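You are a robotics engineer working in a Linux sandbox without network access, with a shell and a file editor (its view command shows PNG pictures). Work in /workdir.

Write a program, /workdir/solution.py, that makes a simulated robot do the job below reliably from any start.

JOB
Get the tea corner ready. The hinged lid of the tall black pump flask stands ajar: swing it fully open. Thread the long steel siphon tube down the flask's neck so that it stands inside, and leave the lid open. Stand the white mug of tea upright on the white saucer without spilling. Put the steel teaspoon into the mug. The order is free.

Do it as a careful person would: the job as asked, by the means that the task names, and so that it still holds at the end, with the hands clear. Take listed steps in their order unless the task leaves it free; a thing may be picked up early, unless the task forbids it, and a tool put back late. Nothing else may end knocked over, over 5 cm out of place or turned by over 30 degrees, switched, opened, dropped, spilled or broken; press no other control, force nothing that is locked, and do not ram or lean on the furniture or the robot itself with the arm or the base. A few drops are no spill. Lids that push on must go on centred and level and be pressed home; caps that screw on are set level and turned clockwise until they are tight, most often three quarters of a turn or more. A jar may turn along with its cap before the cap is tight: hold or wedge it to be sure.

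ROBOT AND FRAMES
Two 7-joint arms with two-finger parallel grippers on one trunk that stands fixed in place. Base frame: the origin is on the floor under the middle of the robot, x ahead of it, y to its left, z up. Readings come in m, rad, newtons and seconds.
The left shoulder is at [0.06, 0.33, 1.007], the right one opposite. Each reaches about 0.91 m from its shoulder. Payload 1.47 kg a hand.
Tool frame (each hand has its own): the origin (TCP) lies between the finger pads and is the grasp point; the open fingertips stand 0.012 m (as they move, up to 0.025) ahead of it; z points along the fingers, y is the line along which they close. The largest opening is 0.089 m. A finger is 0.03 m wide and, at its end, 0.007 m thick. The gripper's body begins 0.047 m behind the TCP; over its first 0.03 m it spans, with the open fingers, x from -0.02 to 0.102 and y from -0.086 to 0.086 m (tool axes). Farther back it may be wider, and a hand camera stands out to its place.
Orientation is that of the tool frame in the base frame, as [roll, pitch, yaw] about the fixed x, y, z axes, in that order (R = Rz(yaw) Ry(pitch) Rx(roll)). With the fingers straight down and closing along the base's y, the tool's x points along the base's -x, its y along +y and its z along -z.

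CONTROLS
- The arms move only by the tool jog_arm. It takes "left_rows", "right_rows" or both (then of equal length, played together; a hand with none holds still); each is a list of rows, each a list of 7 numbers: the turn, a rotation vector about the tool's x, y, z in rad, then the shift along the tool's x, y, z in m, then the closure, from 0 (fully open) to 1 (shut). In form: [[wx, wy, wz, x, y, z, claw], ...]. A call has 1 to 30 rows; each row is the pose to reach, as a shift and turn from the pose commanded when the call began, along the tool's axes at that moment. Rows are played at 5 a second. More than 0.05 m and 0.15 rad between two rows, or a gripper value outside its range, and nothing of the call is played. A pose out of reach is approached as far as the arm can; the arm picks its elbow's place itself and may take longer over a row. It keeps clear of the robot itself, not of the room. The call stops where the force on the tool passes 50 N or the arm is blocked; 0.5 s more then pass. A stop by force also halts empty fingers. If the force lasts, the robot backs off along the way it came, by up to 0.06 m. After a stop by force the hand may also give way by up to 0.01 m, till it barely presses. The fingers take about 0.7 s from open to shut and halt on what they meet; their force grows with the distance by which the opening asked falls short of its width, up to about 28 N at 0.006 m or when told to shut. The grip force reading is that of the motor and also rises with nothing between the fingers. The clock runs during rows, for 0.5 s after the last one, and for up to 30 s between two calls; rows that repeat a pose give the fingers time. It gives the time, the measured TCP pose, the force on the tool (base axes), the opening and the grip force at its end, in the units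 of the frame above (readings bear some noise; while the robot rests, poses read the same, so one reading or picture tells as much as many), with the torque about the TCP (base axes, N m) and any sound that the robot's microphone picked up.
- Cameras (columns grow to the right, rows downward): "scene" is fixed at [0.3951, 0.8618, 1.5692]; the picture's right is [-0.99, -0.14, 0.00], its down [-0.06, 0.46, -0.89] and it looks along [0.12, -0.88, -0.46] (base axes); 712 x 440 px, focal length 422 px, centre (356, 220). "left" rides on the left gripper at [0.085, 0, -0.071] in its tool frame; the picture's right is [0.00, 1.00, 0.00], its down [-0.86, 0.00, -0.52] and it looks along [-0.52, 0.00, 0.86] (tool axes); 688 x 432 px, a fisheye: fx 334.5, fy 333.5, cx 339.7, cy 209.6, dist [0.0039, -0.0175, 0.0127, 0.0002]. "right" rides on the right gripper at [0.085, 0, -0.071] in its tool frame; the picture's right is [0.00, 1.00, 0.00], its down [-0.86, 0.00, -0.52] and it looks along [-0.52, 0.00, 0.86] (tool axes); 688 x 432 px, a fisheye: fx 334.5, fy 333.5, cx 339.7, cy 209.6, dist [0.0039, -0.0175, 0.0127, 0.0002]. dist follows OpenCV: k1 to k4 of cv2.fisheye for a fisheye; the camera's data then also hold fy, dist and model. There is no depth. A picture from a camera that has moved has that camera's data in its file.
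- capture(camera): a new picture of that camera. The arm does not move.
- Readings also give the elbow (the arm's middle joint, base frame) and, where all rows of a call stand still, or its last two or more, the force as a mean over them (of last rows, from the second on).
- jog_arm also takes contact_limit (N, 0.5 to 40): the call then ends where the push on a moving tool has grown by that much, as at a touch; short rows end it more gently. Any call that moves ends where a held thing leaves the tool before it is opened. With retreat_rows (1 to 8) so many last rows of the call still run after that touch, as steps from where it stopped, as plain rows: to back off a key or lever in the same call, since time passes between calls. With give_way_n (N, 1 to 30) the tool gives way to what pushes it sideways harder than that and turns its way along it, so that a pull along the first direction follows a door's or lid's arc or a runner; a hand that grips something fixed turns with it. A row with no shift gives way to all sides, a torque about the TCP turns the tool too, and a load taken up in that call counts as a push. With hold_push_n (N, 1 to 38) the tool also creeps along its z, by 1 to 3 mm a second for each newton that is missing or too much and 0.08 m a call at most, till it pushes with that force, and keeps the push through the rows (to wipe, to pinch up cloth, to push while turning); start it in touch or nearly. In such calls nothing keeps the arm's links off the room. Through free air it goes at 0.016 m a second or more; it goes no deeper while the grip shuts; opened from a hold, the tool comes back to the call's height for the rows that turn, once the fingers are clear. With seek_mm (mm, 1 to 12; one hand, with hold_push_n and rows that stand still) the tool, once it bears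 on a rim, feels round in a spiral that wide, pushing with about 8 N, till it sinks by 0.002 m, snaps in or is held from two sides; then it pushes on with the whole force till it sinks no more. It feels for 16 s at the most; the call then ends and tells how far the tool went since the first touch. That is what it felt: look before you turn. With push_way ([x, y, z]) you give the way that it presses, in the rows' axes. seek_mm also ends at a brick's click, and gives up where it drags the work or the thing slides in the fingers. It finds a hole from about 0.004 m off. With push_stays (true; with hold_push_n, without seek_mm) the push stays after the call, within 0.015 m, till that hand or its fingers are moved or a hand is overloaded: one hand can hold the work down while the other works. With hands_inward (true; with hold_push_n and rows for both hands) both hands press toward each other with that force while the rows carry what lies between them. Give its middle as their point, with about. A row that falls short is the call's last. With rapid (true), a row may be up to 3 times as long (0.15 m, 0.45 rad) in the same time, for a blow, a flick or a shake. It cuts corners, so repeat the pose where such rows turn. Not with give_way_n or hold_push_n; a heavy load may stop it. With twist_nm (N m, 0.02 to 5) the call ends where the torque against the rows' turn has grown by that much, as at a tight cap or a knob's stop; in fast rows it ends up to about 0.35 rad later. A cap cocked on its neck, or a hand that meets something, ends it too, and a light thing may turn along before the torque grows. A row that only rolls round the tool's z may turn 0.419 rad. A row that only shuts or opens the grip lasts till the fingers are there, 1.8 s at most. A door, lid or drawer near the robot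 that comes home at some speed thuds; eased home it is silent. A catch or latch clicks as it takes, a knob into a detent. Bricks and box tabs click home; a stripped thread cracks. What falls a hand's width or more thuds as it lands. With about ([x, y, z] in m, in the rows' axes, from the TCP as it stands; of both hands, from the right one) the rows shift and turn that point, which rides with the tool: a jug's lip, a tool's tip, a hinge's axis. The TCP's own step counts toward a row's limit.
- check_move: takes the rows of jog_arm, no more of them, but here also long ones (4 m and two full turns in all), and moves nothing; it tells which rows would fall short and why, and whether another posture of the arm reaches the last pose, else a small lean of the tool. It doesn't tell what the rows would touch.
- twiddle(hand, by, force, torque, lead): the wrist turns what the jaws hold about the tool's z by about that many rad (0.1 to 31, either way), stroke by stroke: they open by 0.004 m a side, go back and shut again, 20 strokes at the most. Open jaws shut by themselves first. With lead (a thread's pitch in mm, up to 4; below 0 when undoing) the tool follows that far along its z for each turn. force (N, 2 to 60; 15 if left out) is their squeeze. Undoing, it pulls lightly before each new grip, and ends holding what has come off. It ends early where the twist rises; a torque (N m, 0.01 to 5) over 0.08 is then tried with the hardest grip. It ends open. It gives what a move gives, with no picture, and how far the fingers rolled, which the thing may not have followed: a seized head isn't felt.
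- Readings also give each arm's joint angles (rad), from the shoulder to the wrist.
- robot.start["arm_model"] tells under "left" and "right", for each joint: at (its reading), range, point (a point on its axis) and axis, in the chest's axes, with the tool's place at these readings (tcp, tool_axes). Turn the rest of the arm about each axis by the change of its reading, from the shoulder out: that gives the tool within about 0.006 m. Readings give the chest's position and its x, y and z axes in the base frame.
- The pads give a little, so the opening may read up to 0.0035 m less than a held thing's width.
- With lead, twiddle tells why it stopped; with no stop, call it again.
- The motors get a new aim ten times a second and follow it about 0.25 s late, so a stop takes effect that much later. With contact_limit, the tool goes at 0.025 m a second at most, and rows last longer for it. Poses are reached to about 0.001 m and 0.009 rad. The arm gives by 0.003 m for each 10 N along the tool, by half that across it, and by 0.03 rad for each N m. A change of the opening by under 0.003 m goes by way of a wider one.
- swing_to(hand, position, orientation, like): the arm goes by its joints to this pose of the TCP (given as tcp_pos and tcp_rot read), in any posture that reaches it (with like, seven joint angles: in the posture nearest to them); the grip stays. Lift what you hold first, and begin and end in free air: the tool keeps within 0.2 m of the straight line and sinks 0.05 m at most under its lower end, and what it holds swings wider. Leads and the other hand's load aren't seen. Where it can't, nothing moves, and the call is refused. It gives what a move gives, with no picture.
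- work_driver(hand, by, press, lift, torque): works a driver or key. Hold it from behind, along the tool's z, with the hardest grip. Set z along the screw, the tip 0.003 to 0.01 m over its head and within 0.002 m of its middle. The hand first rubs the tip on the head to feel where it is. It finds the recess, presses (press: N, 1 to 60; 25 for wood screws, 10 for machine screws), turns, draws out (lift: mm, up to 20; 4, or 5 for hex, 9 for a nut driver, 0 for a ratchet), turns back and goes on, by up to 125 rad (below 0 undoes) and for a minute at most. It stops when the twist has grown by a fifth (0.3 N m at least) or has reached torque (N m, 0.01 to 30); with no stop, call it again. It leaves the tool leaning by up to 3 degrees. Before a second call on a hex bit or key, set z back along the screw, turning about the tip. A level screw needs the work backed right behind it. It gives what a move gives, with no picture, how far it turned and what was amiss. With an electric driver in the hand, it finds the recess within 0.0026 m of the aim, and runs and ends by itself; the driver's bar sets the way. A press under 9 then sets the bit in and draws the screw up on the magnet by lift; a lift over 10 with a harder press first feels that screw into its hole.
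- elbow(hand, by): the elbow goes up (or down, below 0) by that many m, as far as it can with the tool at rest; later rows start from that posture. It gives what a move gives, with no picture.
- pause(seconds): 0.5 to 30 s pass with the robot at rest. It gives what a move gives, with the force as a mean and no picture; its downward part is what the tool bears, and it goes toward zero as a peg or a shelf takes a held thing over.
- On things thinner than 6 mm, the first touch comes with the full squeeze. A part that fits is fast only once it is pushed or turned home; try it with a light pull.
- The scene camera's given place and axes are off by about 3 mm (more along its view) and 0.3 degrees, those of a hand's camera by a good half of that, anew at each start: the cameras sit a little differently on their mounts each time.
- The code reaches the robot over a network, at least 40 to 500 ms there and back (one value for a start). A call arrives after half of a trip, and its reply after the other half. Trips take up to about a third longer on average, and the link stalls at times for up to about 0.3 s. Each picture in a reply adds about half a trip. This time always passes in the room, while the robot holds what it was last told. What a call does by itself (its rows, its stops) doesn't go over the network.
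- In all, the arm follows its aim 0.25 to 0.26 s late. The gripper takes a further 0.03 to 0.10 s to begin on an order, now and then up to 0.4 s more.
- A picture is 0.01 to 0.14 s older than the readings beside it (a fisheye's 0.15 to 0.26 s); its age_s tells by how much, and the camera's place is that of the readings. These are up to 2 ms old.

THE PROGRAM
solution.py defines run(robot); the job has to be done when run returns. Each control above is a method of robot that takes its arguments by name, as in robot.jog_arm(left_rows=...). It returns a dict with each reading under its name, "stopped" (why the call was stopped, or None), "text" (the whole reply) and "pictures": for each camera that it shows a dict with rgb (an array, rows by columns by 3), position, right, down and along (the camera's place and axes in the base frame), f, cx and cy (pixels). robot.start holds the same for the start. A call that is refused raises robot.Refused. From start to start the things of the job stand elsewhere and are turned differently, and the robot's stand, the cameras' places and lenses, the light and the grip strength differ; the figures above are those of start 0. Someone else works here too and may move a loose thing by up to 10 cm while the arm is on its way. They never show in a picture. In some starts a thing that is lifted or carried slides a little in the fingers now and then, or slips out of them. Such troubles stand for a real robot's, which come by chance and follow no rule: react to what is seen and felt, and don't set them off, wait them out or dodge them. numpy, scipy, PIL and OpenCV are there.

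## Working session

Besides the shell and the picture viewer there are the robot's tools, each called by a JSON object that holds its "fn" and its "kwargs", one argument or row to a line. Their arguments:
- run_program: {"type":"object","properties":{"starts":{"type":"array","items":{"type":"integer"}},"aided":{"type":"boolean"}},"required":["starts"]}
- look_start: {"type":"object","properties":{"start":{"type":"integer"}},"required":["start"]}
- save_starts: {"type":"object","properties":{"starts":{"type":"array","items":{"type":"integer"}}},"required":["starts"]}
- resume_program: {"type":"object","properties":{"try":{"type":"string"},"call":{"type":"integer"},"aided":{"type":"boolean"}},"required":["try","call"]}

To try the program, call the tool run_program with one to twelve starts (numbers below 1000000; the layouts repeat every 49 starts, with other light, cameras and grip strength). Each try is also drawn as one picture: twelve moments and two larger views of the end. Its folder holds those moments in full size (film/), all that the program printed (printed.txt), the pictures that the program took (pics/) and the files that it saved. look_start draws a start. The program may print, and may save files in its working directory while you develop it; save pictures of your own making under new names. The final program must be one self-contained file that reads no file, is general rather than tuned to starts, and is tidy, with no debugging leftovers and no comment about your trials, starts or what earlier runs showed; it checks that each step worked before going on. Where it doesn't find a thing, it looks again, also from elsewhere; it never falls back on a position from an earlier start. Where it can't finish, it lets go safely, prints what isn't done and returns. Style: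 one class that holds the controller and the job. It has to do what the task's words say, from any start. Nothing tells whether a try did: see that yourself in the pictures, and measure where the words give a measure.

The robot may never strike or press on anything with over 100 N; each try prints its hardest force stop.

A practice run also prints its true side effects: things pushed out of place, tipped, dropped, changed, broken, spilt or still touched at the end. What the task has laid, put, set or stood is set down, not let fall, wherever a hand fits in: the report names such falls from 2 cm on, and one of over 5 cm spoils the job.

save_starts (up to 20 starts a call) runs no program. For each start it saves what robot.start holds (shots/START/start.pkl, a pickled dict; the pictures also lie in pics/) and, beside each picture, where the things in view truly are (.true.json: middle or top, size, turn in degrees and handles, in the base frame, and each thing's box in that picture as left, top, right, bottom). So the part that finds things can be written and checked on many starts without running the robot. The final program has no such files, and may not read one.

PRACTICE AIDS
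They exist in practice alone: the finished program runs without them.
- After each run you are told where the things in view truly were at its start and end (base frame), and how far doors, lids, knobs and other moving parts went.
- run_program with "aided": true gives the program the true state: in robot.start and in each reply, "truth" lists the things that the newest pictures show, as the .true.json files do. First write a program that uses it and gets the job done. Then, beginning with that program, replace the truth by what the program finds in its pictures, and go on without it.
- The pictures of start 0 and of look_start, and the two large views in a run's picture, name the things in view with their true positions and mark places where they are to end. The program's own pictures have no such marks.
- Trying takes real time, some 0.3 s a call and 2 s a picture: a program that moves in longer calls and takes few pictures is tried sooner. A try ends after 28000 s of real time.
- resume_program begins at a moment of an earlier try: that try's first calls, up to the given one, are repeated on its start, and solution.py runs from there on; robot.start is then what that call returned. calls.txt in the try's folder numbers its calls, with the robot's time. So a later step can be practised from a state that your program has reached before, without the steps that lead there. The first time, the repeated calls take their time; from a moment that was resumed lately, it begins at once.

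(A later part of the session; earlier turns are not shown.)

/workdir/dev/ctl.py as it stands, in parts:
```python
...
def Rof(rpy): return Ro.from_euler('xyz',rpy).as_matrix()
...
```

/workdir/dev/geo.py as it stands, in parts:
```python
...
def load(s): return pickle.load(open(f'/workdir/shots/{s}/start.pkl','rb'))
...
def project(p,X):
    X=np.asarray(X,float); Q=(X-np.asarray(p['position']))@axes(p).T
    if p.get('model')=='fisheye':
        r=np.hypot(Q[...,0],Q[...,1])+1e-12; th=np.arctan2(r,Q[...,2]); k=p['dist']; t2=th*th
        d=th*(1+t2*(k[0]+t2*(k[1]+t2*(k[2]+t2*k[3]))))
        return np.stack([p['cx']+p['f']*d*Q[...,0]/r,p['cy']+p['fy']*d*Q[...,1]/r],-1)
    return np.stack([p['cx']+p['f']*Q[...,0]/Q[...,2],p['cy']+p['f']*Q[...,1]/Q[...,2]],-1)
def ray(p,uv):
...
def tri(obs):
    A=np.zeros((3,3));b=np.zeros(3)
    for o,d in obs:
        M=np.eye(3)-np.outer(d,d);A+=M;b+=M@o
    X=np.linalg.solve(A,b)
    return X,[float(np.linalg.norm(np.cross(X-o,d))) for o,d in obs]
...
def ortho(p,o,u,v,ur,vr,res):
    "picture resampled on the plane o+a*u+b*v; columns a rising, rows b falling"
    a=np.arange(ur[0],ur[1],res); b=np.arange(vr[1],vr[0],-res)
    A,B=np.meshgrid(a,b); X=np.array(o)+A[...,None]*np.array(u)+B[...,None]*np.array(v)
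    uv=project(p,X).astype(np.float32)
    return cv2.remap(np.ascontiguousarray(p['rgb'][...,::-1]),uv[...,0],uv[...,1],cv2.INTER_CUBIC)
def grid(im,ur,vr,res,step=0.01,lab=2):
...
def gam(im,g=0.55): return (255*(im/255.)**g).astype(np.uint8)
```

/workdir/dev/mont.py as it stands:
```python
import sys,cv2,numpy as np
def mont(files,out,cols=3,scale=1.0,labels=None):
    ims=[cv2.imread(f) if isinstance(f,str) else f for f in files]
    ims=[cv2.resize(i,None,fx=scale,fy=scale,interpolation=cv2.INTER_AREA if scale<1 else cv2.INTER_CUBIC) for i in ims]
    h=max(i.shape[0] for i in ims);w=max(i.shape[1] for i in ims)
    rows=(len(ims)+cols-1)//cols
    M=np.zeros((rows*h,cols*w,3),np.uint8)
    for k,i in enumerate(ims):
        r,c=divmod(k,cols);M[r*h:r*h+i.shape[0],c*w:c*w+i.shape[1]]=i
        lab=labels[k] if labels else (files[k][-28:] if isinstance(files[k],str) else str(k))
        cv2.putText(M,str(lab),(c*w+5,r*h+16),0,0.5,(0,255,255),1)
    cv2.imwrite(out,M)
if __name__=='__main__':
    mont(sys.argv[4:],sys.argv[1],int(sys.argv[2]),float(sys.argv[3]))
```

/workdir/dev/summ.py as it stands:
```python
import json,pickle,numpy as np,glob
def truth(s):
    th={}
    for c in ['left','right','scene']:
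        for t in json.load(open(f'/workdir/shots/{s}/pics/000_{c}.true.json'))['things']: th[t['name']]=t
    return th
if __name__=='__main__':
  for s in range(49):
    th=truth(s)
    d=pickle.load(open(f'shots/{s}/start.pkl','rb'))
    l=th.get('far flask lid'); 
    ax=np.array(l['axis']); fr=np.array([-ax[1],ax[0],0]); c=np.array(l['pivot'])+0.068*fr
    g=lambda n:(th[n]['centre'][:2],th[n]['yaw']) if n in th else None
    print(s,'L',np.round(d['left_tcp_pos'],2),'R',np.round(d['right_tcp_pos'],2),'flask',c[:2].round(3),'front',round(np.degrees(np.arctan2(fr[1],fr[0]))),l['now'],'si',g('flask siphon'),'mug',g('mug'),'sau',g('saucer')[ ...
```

View /workdir/view/m.png

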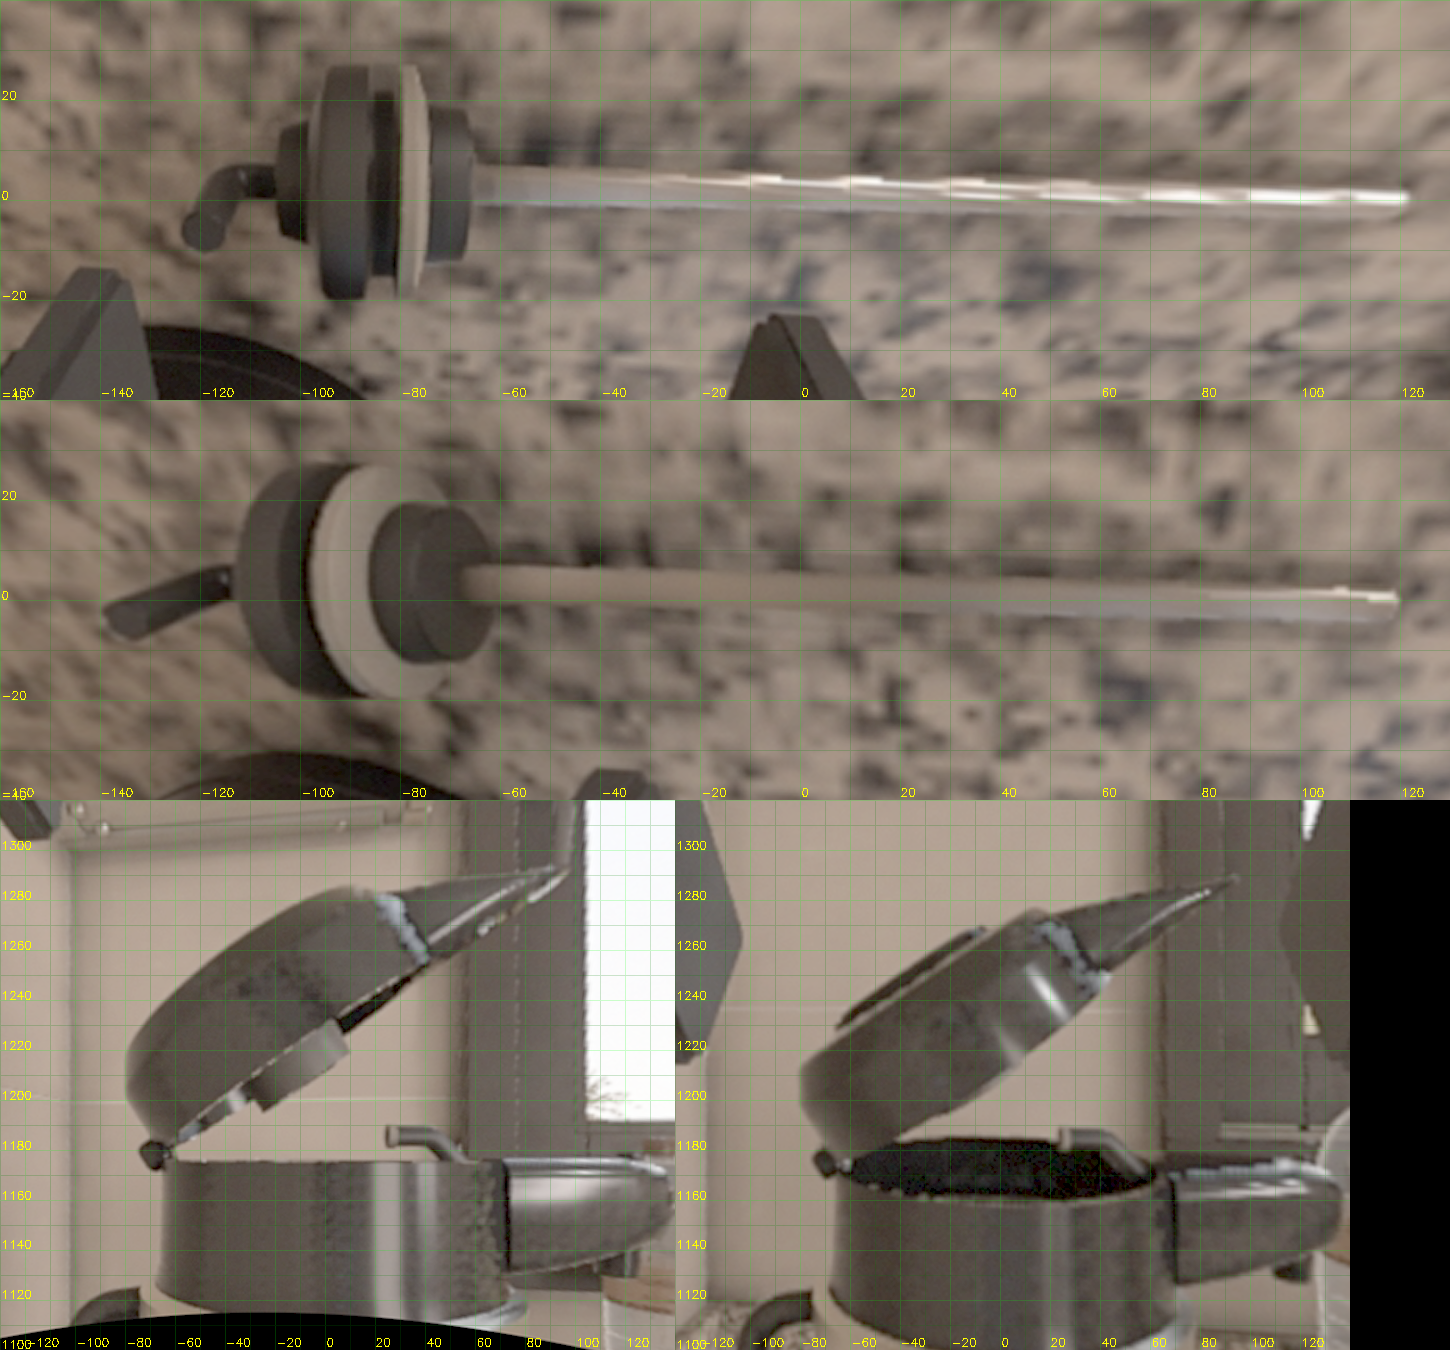

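```bash
cd /workdir/dev; cat > kin.py <<'E'
import numpy as np
from scipy.spatial.transform import Rotation as Ro
def rod(a,t):
    K=np.array([[0,-a[2],a[1]],[a[2],0,-a[0]],[-a[1],a[0],0]]); return np.eye(3)+np.sin(t)*K+(1-np.cos(t))*K@K
class Kin:
    def __init__(s,m,chest):
        s.q0=np.array(m['at']); s.rng=np.array(m['range']); s.P=np.array(m['point'])+chest; s.A=np.array(m['axis']); s.A/=np.linalg.norm(s.A,axis=1)[:,None]
        s.t=np.array(m['tcp'])+chest; s.R=np.array(m['tool_axes']).T
    def fk(s,q):
        R=np.eye(3);t=np.zeros(3);P=[];A=[]
        for i in range(7):
            p=R@s.P[i]+t;a=R@s.A[i];P.append(p);A.append(a)
            r=rod(a,q[i]-s.q0[i]);R=r@R;t=r@(t-p)+p
        return R@s.t+t,R@s.R,np.array(P),np.array(A)
    def jac(s,q):
        t,R,P,A=s.fk(q); return t,R,np.vstack([np.cross(A,t-P).T,A.T])
    def ik(s,q,p,R,it=50,W=None):
        q=np.array(q,float)
        for _ in range(it):
            t,r,J=s.jac(q); e=np.r_[p-t,Ro.from_matrix(R@r.T).as_rotvec()]
            if np.linalg.norm(e)<1e-4: return q,True
            dq=J.T@np.linalg.solve(J@J.T+1e-4*np.eye(6),e); dq*=min(1,0.3/np.abs(dq).max())
            q=np.clip(q+dq,s.rng[:,0],s.rng[:,1])
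        return q,False
E
python3 -c "
from geo import *
from kin import *
from ctl import Rof
np.set_printoptions(precision=3,suppress=True,linewidth=160)
D=pickle.load(open('../runs/004_start0/exp1.pkl','rb'))
print(D['log'][4]['text'][400:])
st=load(0)
for h in ['left','right']:
    K=Kin(st['arm_model'][h],np.array(st['chest position']))
    t,R,P,A=K.fk(np.zeros(7)); print(h,t,R,P,A,sep='\n')
prev=st
for l in D['log']:
    h='right' if np.abs(np.array(l['right_tcp_pos'])-prev['right_tcp_pos']).max()>0.003 else 'left'
    K=Kin(st['arm_model'][h],np.array(st['chest position']))
    q=np.array(prev[h+'_joint angles']);p0=np.array(prev[h+'_tcp_pos']);R0=Rof(prev[h+'_tcp_rot']);p1=np.array(l[h+'_tcp_pos']);R1=Rof(l[h+'_tcp_rot'])
    w=Ro.from_matrix(R0.T@R1).as_rotvec()
    for k in range(1,21): q,ok=K.ik(q,p0+(p1-p0)*k/20,R0@Ro.from_rotvec(w*k/20).as_matrix())
    print(h,q,np.array(l[h+'_joint angles'])-q, K.fk(l[h+'_joint angles'])[0]-p1, K.fk(l[h+'_joint angles'])[2][3]-l[h+'_elbow'])
    prev=l
"
```

```text
, -0.6, -1.4]
right_moment: [0.03, 0.04, -0.01]
right_opening: 0.0889
right_grip_force: 0.0
right_joint angles: [-1.799, -1.466, 1.031, 1.389, 1.557, 2.115, 3.065]
right_elbow: [0.171, -0.0598, 1.0659]
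right hand out of reach, approached as far as the arm can: row 2 (row 2: joint 7 at its end (1 is at the shoulder); short by 0.013 m and 0.0 rad)
right joints allow a turn about the tool's z of: [0.0, -6.109]
chest position: [-0.0, 0.0, 1.0068]
chest axes: [[1.0, 0.0001, -0.0001], [-0.0001, 1.0, 0.0001], [0.0001, -0.0001, 1.0]]
left
[-0.041  0.33   1.889]
[[-1. -0. -0.]
 [ 0. -1.  0.]
 [-0.  0.  1.]]
[[ 0.06   0.33   1.007]
 [ 0.06   0.33   1.007]
 [ 0.06   0.33   1.3  ]
 [ 0.112  0.33   1.3  ]
 [ 0.035  0.33   1.642]
 [ 0.035  0.33   1.642]
 [-0.041  0.33   1.739]]
[[ 0.  0. -1.]
 [-0.  1.  0.]
 [-0.  0. -1.]
 [ 0.  1.  0.]
 [ 0. -0. -1.]
 [ 0.  1.  0.]
 [ 0. -0. -1.]]
right
[-0.041 -0.33   1.889]
[[-1. -0.  0.]
 [ 0. -1. -0.]
 [ 0. -0.  1.]]
[[ 0.06  -0.33   1.007]
 [ 0.06  -0.33   1.007]
 [ 0.06  -0.33   1.3  ]
 [ 0.112 -0.33   1.3  ]
 [ 0.035 -0.33   1.642]
 [ 0.035 -0.33   1.642]
 [-0.041 -0.33   1.739]]
[[ 0.  0.  1.]
 [-0.  1.  0.]
 [-0. -0.  1.]
 [-0.  1. -0.]
 [-0. -0.  1.]
 [-0.  1.  0.]
 [ 0. -0.  1.]]
right [-0.686 -0.699  0.507  1.842  0.336  1.914  2.975] [-0.222 -0.088  0.067 -0.013  0.093  0.062 -0.132] [-0. -0. -0.] [ 0.001  0.002 -0.001]
right [-1.112 -0.68   1.118  1.961  0.6    1.533  3.014] [-0.106 -0.147 -0.004 -0.015  0.121  0.094 -0.101] [-0.  0.  0.] [-0.    -0.    -0.002]
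right [-1.504 -0.808  1.44   1.88   0.807  1.454  2.894] [ 0.005  0.007  0.003  0.001 -0.008 -0.007  0.005] [-0.     0.001  0.   ] [-0.001 -0.001  0.   ]
right [-1.539 -1.035  1.401  1.606  1.021  1.696  3.054] [ 0.001  0.01   0.009  0.    -0.01  -0.008  0.007] [ 0. -0. -0.] [ 0.     0.002 -0.001]
right [-1.751 -1.375  1.143  1.392  1.437  2.017  3.054] [-0.048 -0.091 -0.112 -0.003  0.12   0.098  0.011] [-0.     0.001  0.001] [-0.002  0.001 -0.002]
right [-1.571 -1.425  0.733  1.756  1.179  2.339  2.737] [-0.     0.001  0.     0.    -0.001  0.     0.   ] [-0. -0.  0.] [-0.001 -0.001  0.   ]
right [-1.771 -1.102  0.689  1.567  0.89   2.333  2.436] [ 0.001  0.001  0.    -0.    -0.    -0.001 -0.001] [ 0. -0.  0.] [-0.002 -0.     0.   ]
right [-1.657 -1.437  0.451  2.058  1.38   1.853  2.47 ] [ 0.001 -0.001  0.001  0.    -0.001 -0.001  0.   ] [ 0.  0. -0.] [ 0.001  0.    -0.002]
right [-1.606 -1.888  0.608  2.503  1.996  1.385  2.45 ] [ 0.081  0.057  0.04  -0.005 -0.036 -0.081 -0.031] [-0.    -0.    -0.001] [0.002 0.002 0.001]
left [ 2.478 -0.732 -1.615  1.177 -0.759  1.835 -2.533] [-0.003 -0.001  0.006  0.003 -0.004 -0.001  0.002] [-0.  0.  0.] [-0.001 -0.001  0.001]
left [ 1.917 -0.766 -1.222  1.856 -0.711  1.593 -2.348] [-0.004  0.009 -0.001  0.001  0.006 -0.006 -0.005] [-0.    -0.001  0.   ] [-0.001  0.004  0.   ]
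```

```bash
cd /workdir/dev; python3 -c "
from geo import *
from ctl import Rof
ims=[]
for s,h in [(11,'left'),(7,'left'),(17,'right'),(9,'right')]:
    st=load(s);p=st['pictures']['scene'];R=Rof(st[h+'_tcp_rot']);o=np.array(st[h+'_tcp_pos'])
    ur=(-0.12,0.2);vr=(-0.04,0.38)
    print(p['position']-o)
    ims.append(grid(gam(ortho(p,o,R[:,0],-R[:,2],ur,vr,0.0007),0.7),ur,vr,0.0007,0.02,2))
cv2.imwrite('../view/m.png',np.hstack(ims))
"
```

```text
[0.2534 0.9076 0.4638]
[0.0603 0.8703 0.4423]
[-0.0908  1.2684  0.2964]
[0.3438 1.1601 0.8916]
```

View /workdir/view/m.png

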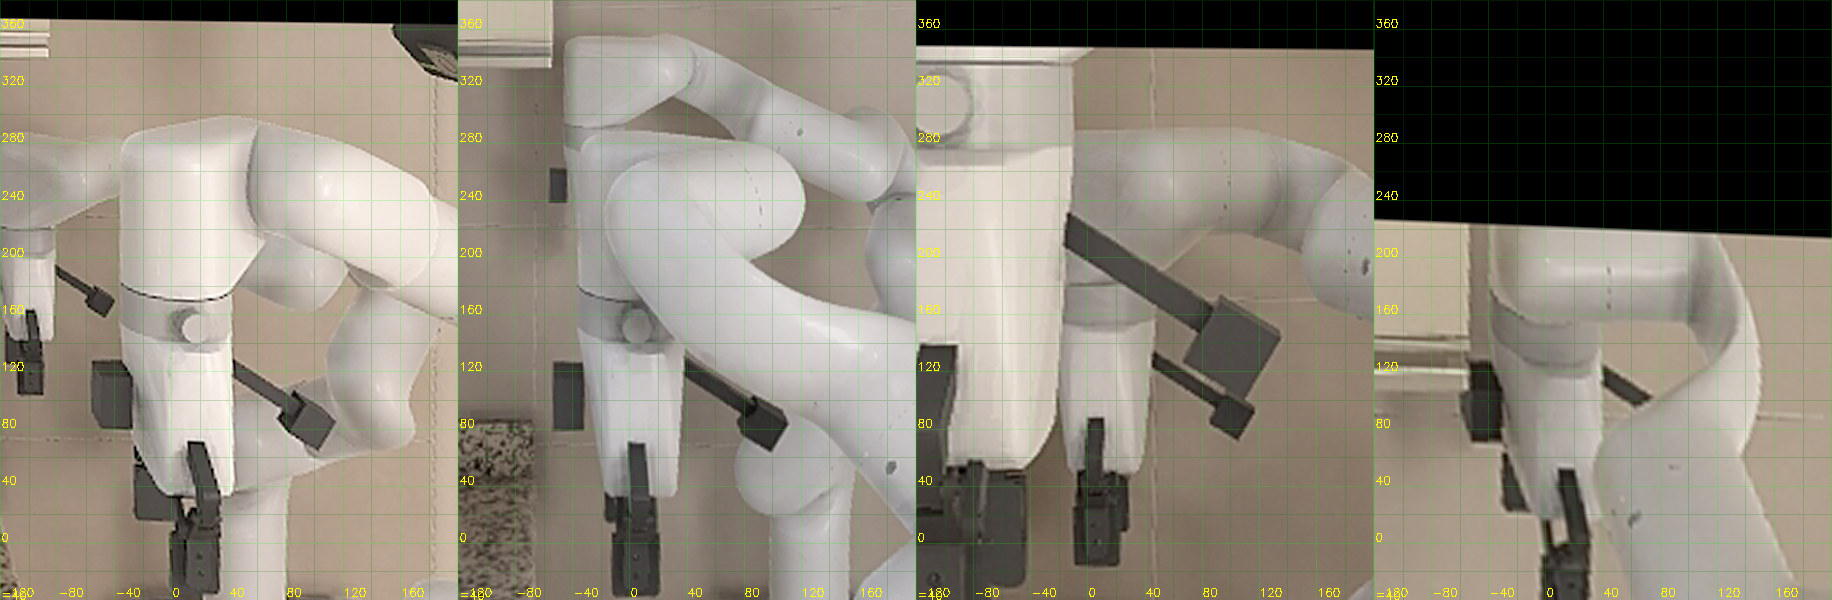

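```bash
cd /workdir/dev; cat > ov.py <<'E'
from geo import *
from kin import *
from mont import mont
S=[(0,0,0,0,.06),(1,0,.065,0,.058),(1,0,.07,.07,.052),(1,0,.035,.13,.055),(1,0,0,.18,.055),(2,0,0,.23,.055),(2,.052,0,.293,.056),
(3,.052,-.065,.293,.052),(3,.01,-.065,.335,.048),(3,-.025,-.04,.385,.048),(3,-.025,0,.43,.048),
(4,-.025,0,.48,.046),(4,-.025,-.025,.53,.046),(4,-.025,-.055,.58,.042),(4,-.025,-.06,.635,.044),
(5,-.025,0,.635,.048),(5,-.065,0,.635,.046),(5,-.101,0,.63,.048),(5,-.101,0,.68,.044),(5,-.101,0,.725,.044)]
def spheres(K,q,sy=1):
    _,_,P,A=K.fk(np.zeros(7)); R=np.eye(3);t=np.zeros(3);T=[]
    for i in range(7):
        p=R@P[i]+t;a=R@A[i];r=rod(a,q[i]);R=r@R;t=r@(t-p)+p;T.append((R,t))
    return [(T[k][0]@(P[0]+[x,y*sy,z])+T[k][1],r) for k,x,y,z,r in S]
if __name__=='__main__':
  ims=[]
  for s in [3,13,26,33,9,37]:
    st=load(s);p=st['pictures']['scene'];im=np.ascontiguousarray(p['rgb'][...,::-1]); im=cv2.resize(im,None,fx=2,fy=2)
    for h in ['left','right']:
        K=Kin(st['arm_model'][h],np.array(st['chest position']))
        for c,r in spheres(K,st[h+'_joint angles']):
            u=project(p,c)*2; d=(c-p['position'])@p['along']
            cv2.circle(im,(int(u[0]),int(u[1])),int(2*r*p['f']/d),(0,200,0) if h=='left' else (0,0,255),1)
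    ims.append(im[:,600:])
  mont(ims,'../view/m.png',3,0.75)
E
python3 ov.py
```

```text
(no output)
```

View /workdir/view/m.png

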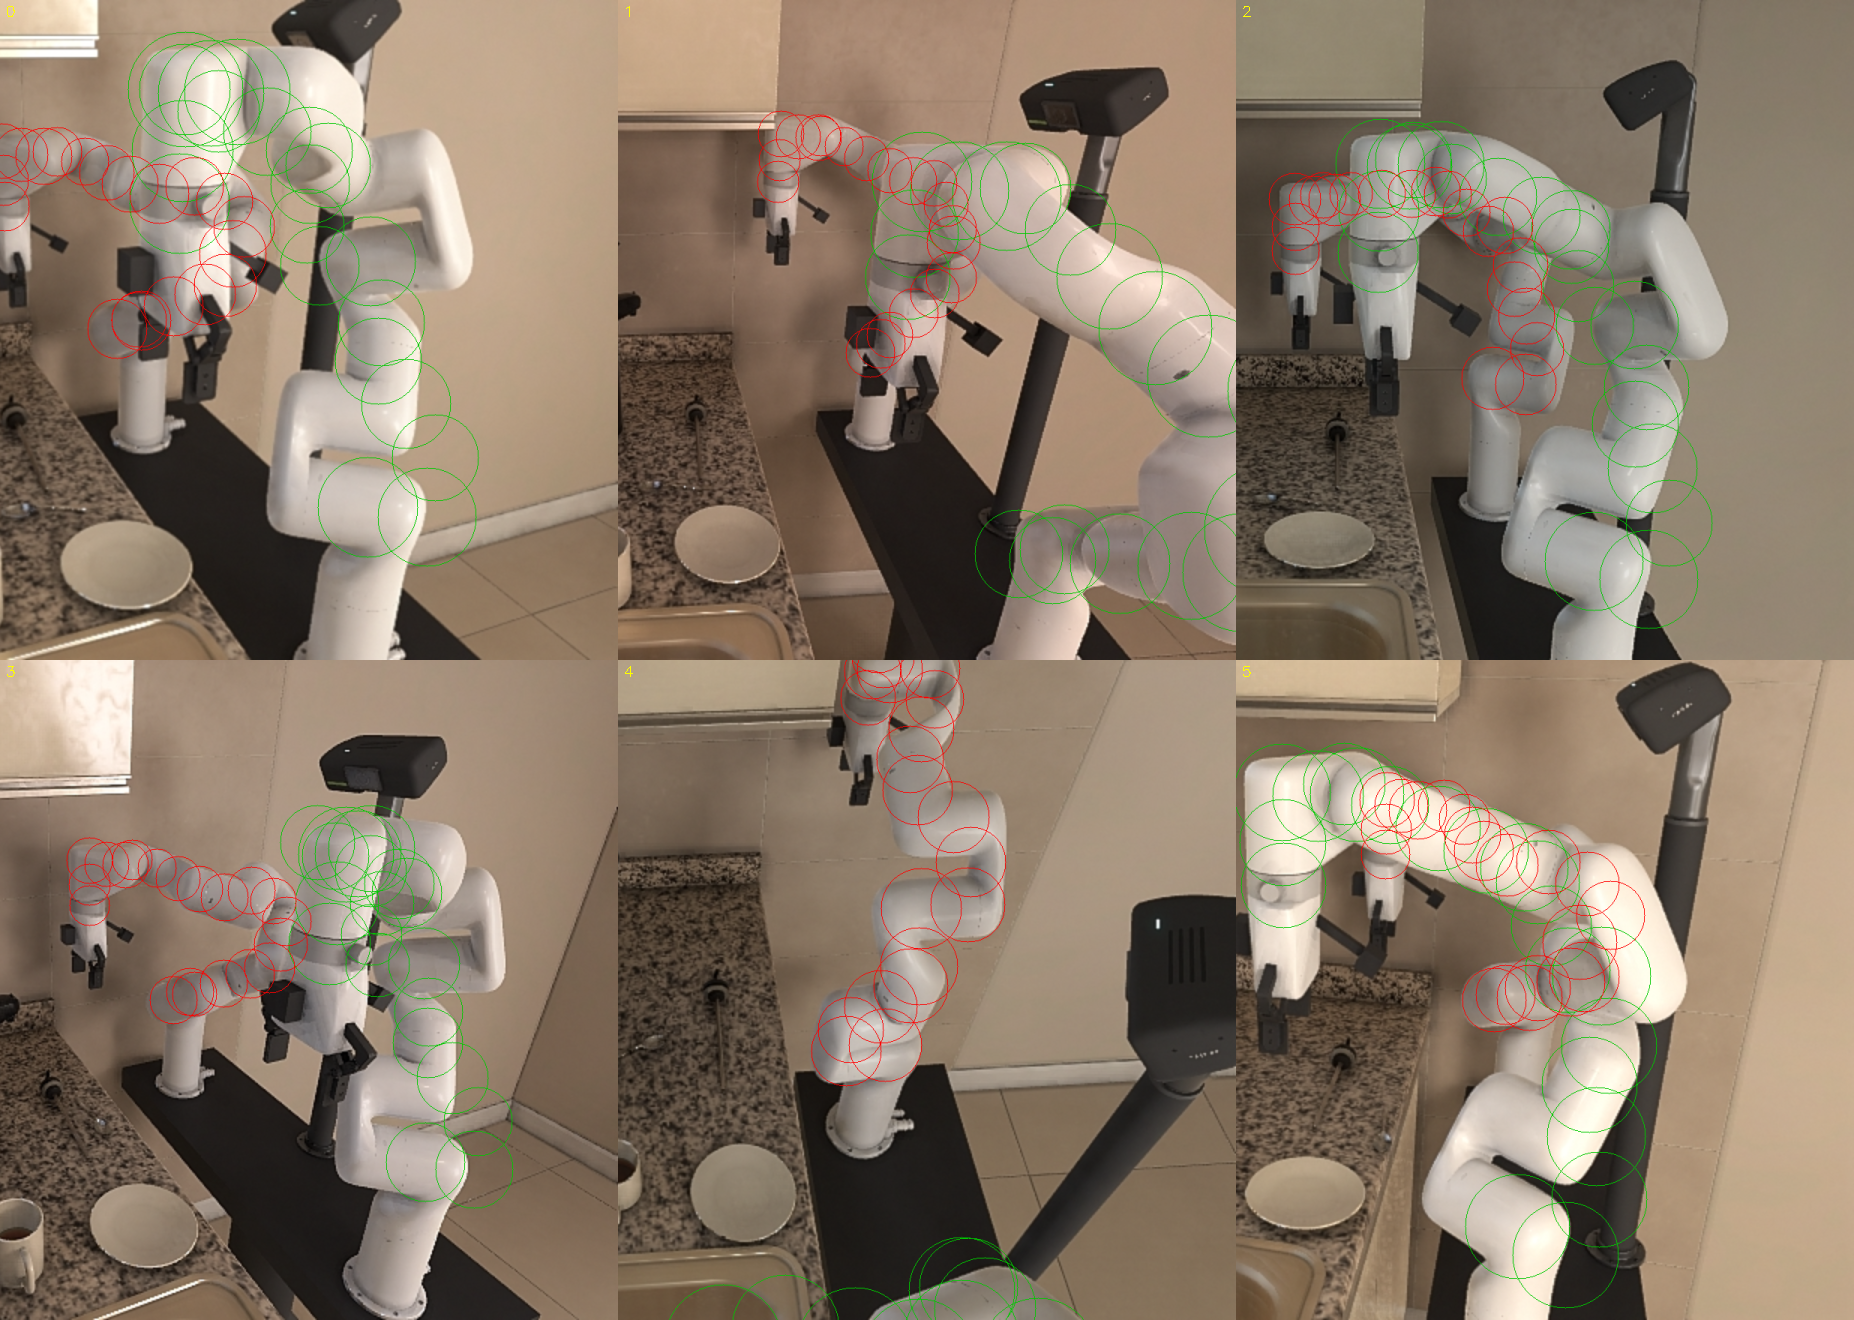

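```bash
cd /workdir/dev; python3 -c "
from geo import *
def ob(k,u,v):
    s=[3,13,26,33,9,37][k]; u=(u-618*(k%3))/.75+600; v=(v-660*(k//3))/.75
    p=load(s)['pictures']['scene']; return (p['position'],ray(p,[u/2,v/2]))
print('foot',tri([ob(1,1007,522),ob(3,322,1140),ob(5,1615,1247)]))
print('collar',tri([ob(1,1090,197),ob(2,1670,195),ob(5,1684,820)]))
print('head',tri([ob(1,1092,100),ob(2,1648,92),ob(3,383,765),ob(5,1673,703)]))
print('base R',tri([ob(0,140,440),ob(1,870,440),ob(2,1492,508),ob(3,180,1087),ob(4,860,1140)]))
print('table corner',tri([ob(1,818,411),ob(2,1432,478),ob(3,122,1068),ob(4,796,1072)]))
"
python3 - <<'E'
import re
s=open('ov.py').read()
a=s.index('S=[');b=s.index('def spheres')
s=s[:a]+'''S=[(0,0,0,0,.06),(0,0,.05,0,.058),(1,0,.095,0,.055),(1,0,.105,.06,.045),(1,0,.09,.12,.052),(1,0,.045,.125,.054),(1,0,0,.14,.056),(1,0,0,.19,.052),(2,.02,0,.24,.052),(2,.052,0,.293,.056),(2,.052,-.045,.293,.05),
(3,.052,-.09,.293,.05),(3,.012,-.095,.335,.044),(3,-.025,-.085,.38,.048),(3,-.025,-.04,.385,.048),(3,-.025,0,.40,.05),(3,-.025,0,.45,.046),
(4,-.025,0,.50,.046),(4,-.025,-.04,.54,.044),(4,-.025,-.075,.585,.04),(4,-.025,-.07,.635,.046),
(5,-.025,-.03,.635,.044),(5,-.025,0,.635,.046),(5,-.065,0,.635,.046),(5,-.101,0,.63,.048),(5,-.101,0,.68,.044),(5,-.101,0,.725,.044)]
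'''+s[b:]
s=s.replace("spheres(K,st[h+'_joint angles'])","spheres(K,st[h+'_joint angles'],1 if h=='right' else -1)").replace("[3,13,26,33,9,37]","[3,33,9]")
open('ov.py','w').write(s)
E
python3 ov.py
```

```text
foot (array([-0.0997263 ,  0.00774988,  0.75693664]), [0.006797209143326364, 0.0060118567977503175, 0.004814683600622938])
collar (array([-0.09998171,  0.01445466,  1.40668454]), [0.0026736868580422577, 0.005732168143531586, 0.0033305073500448537])
head (array([-6.55322659e-02,  1.51731888e-03,  1.54414822e+00]), [0.0066269502622084515, 0.001167576619577318, 0.005851847408870363, 0.00042922570658071384])
base R (array([ 0.0632984 , -0.31109229,  0.74441464]), [0.0028554623760578936, 0.0033773828247754853, 0.012079454846436589, 0.013389412507118966, 0.00875686278182635])
table corner (array([ 0.15698317, -0.47234967,  0.73276901]), [0.00847434969965852, 0.008169370658149504, 0.009040289437443711, 0.0071686263321793856])
```

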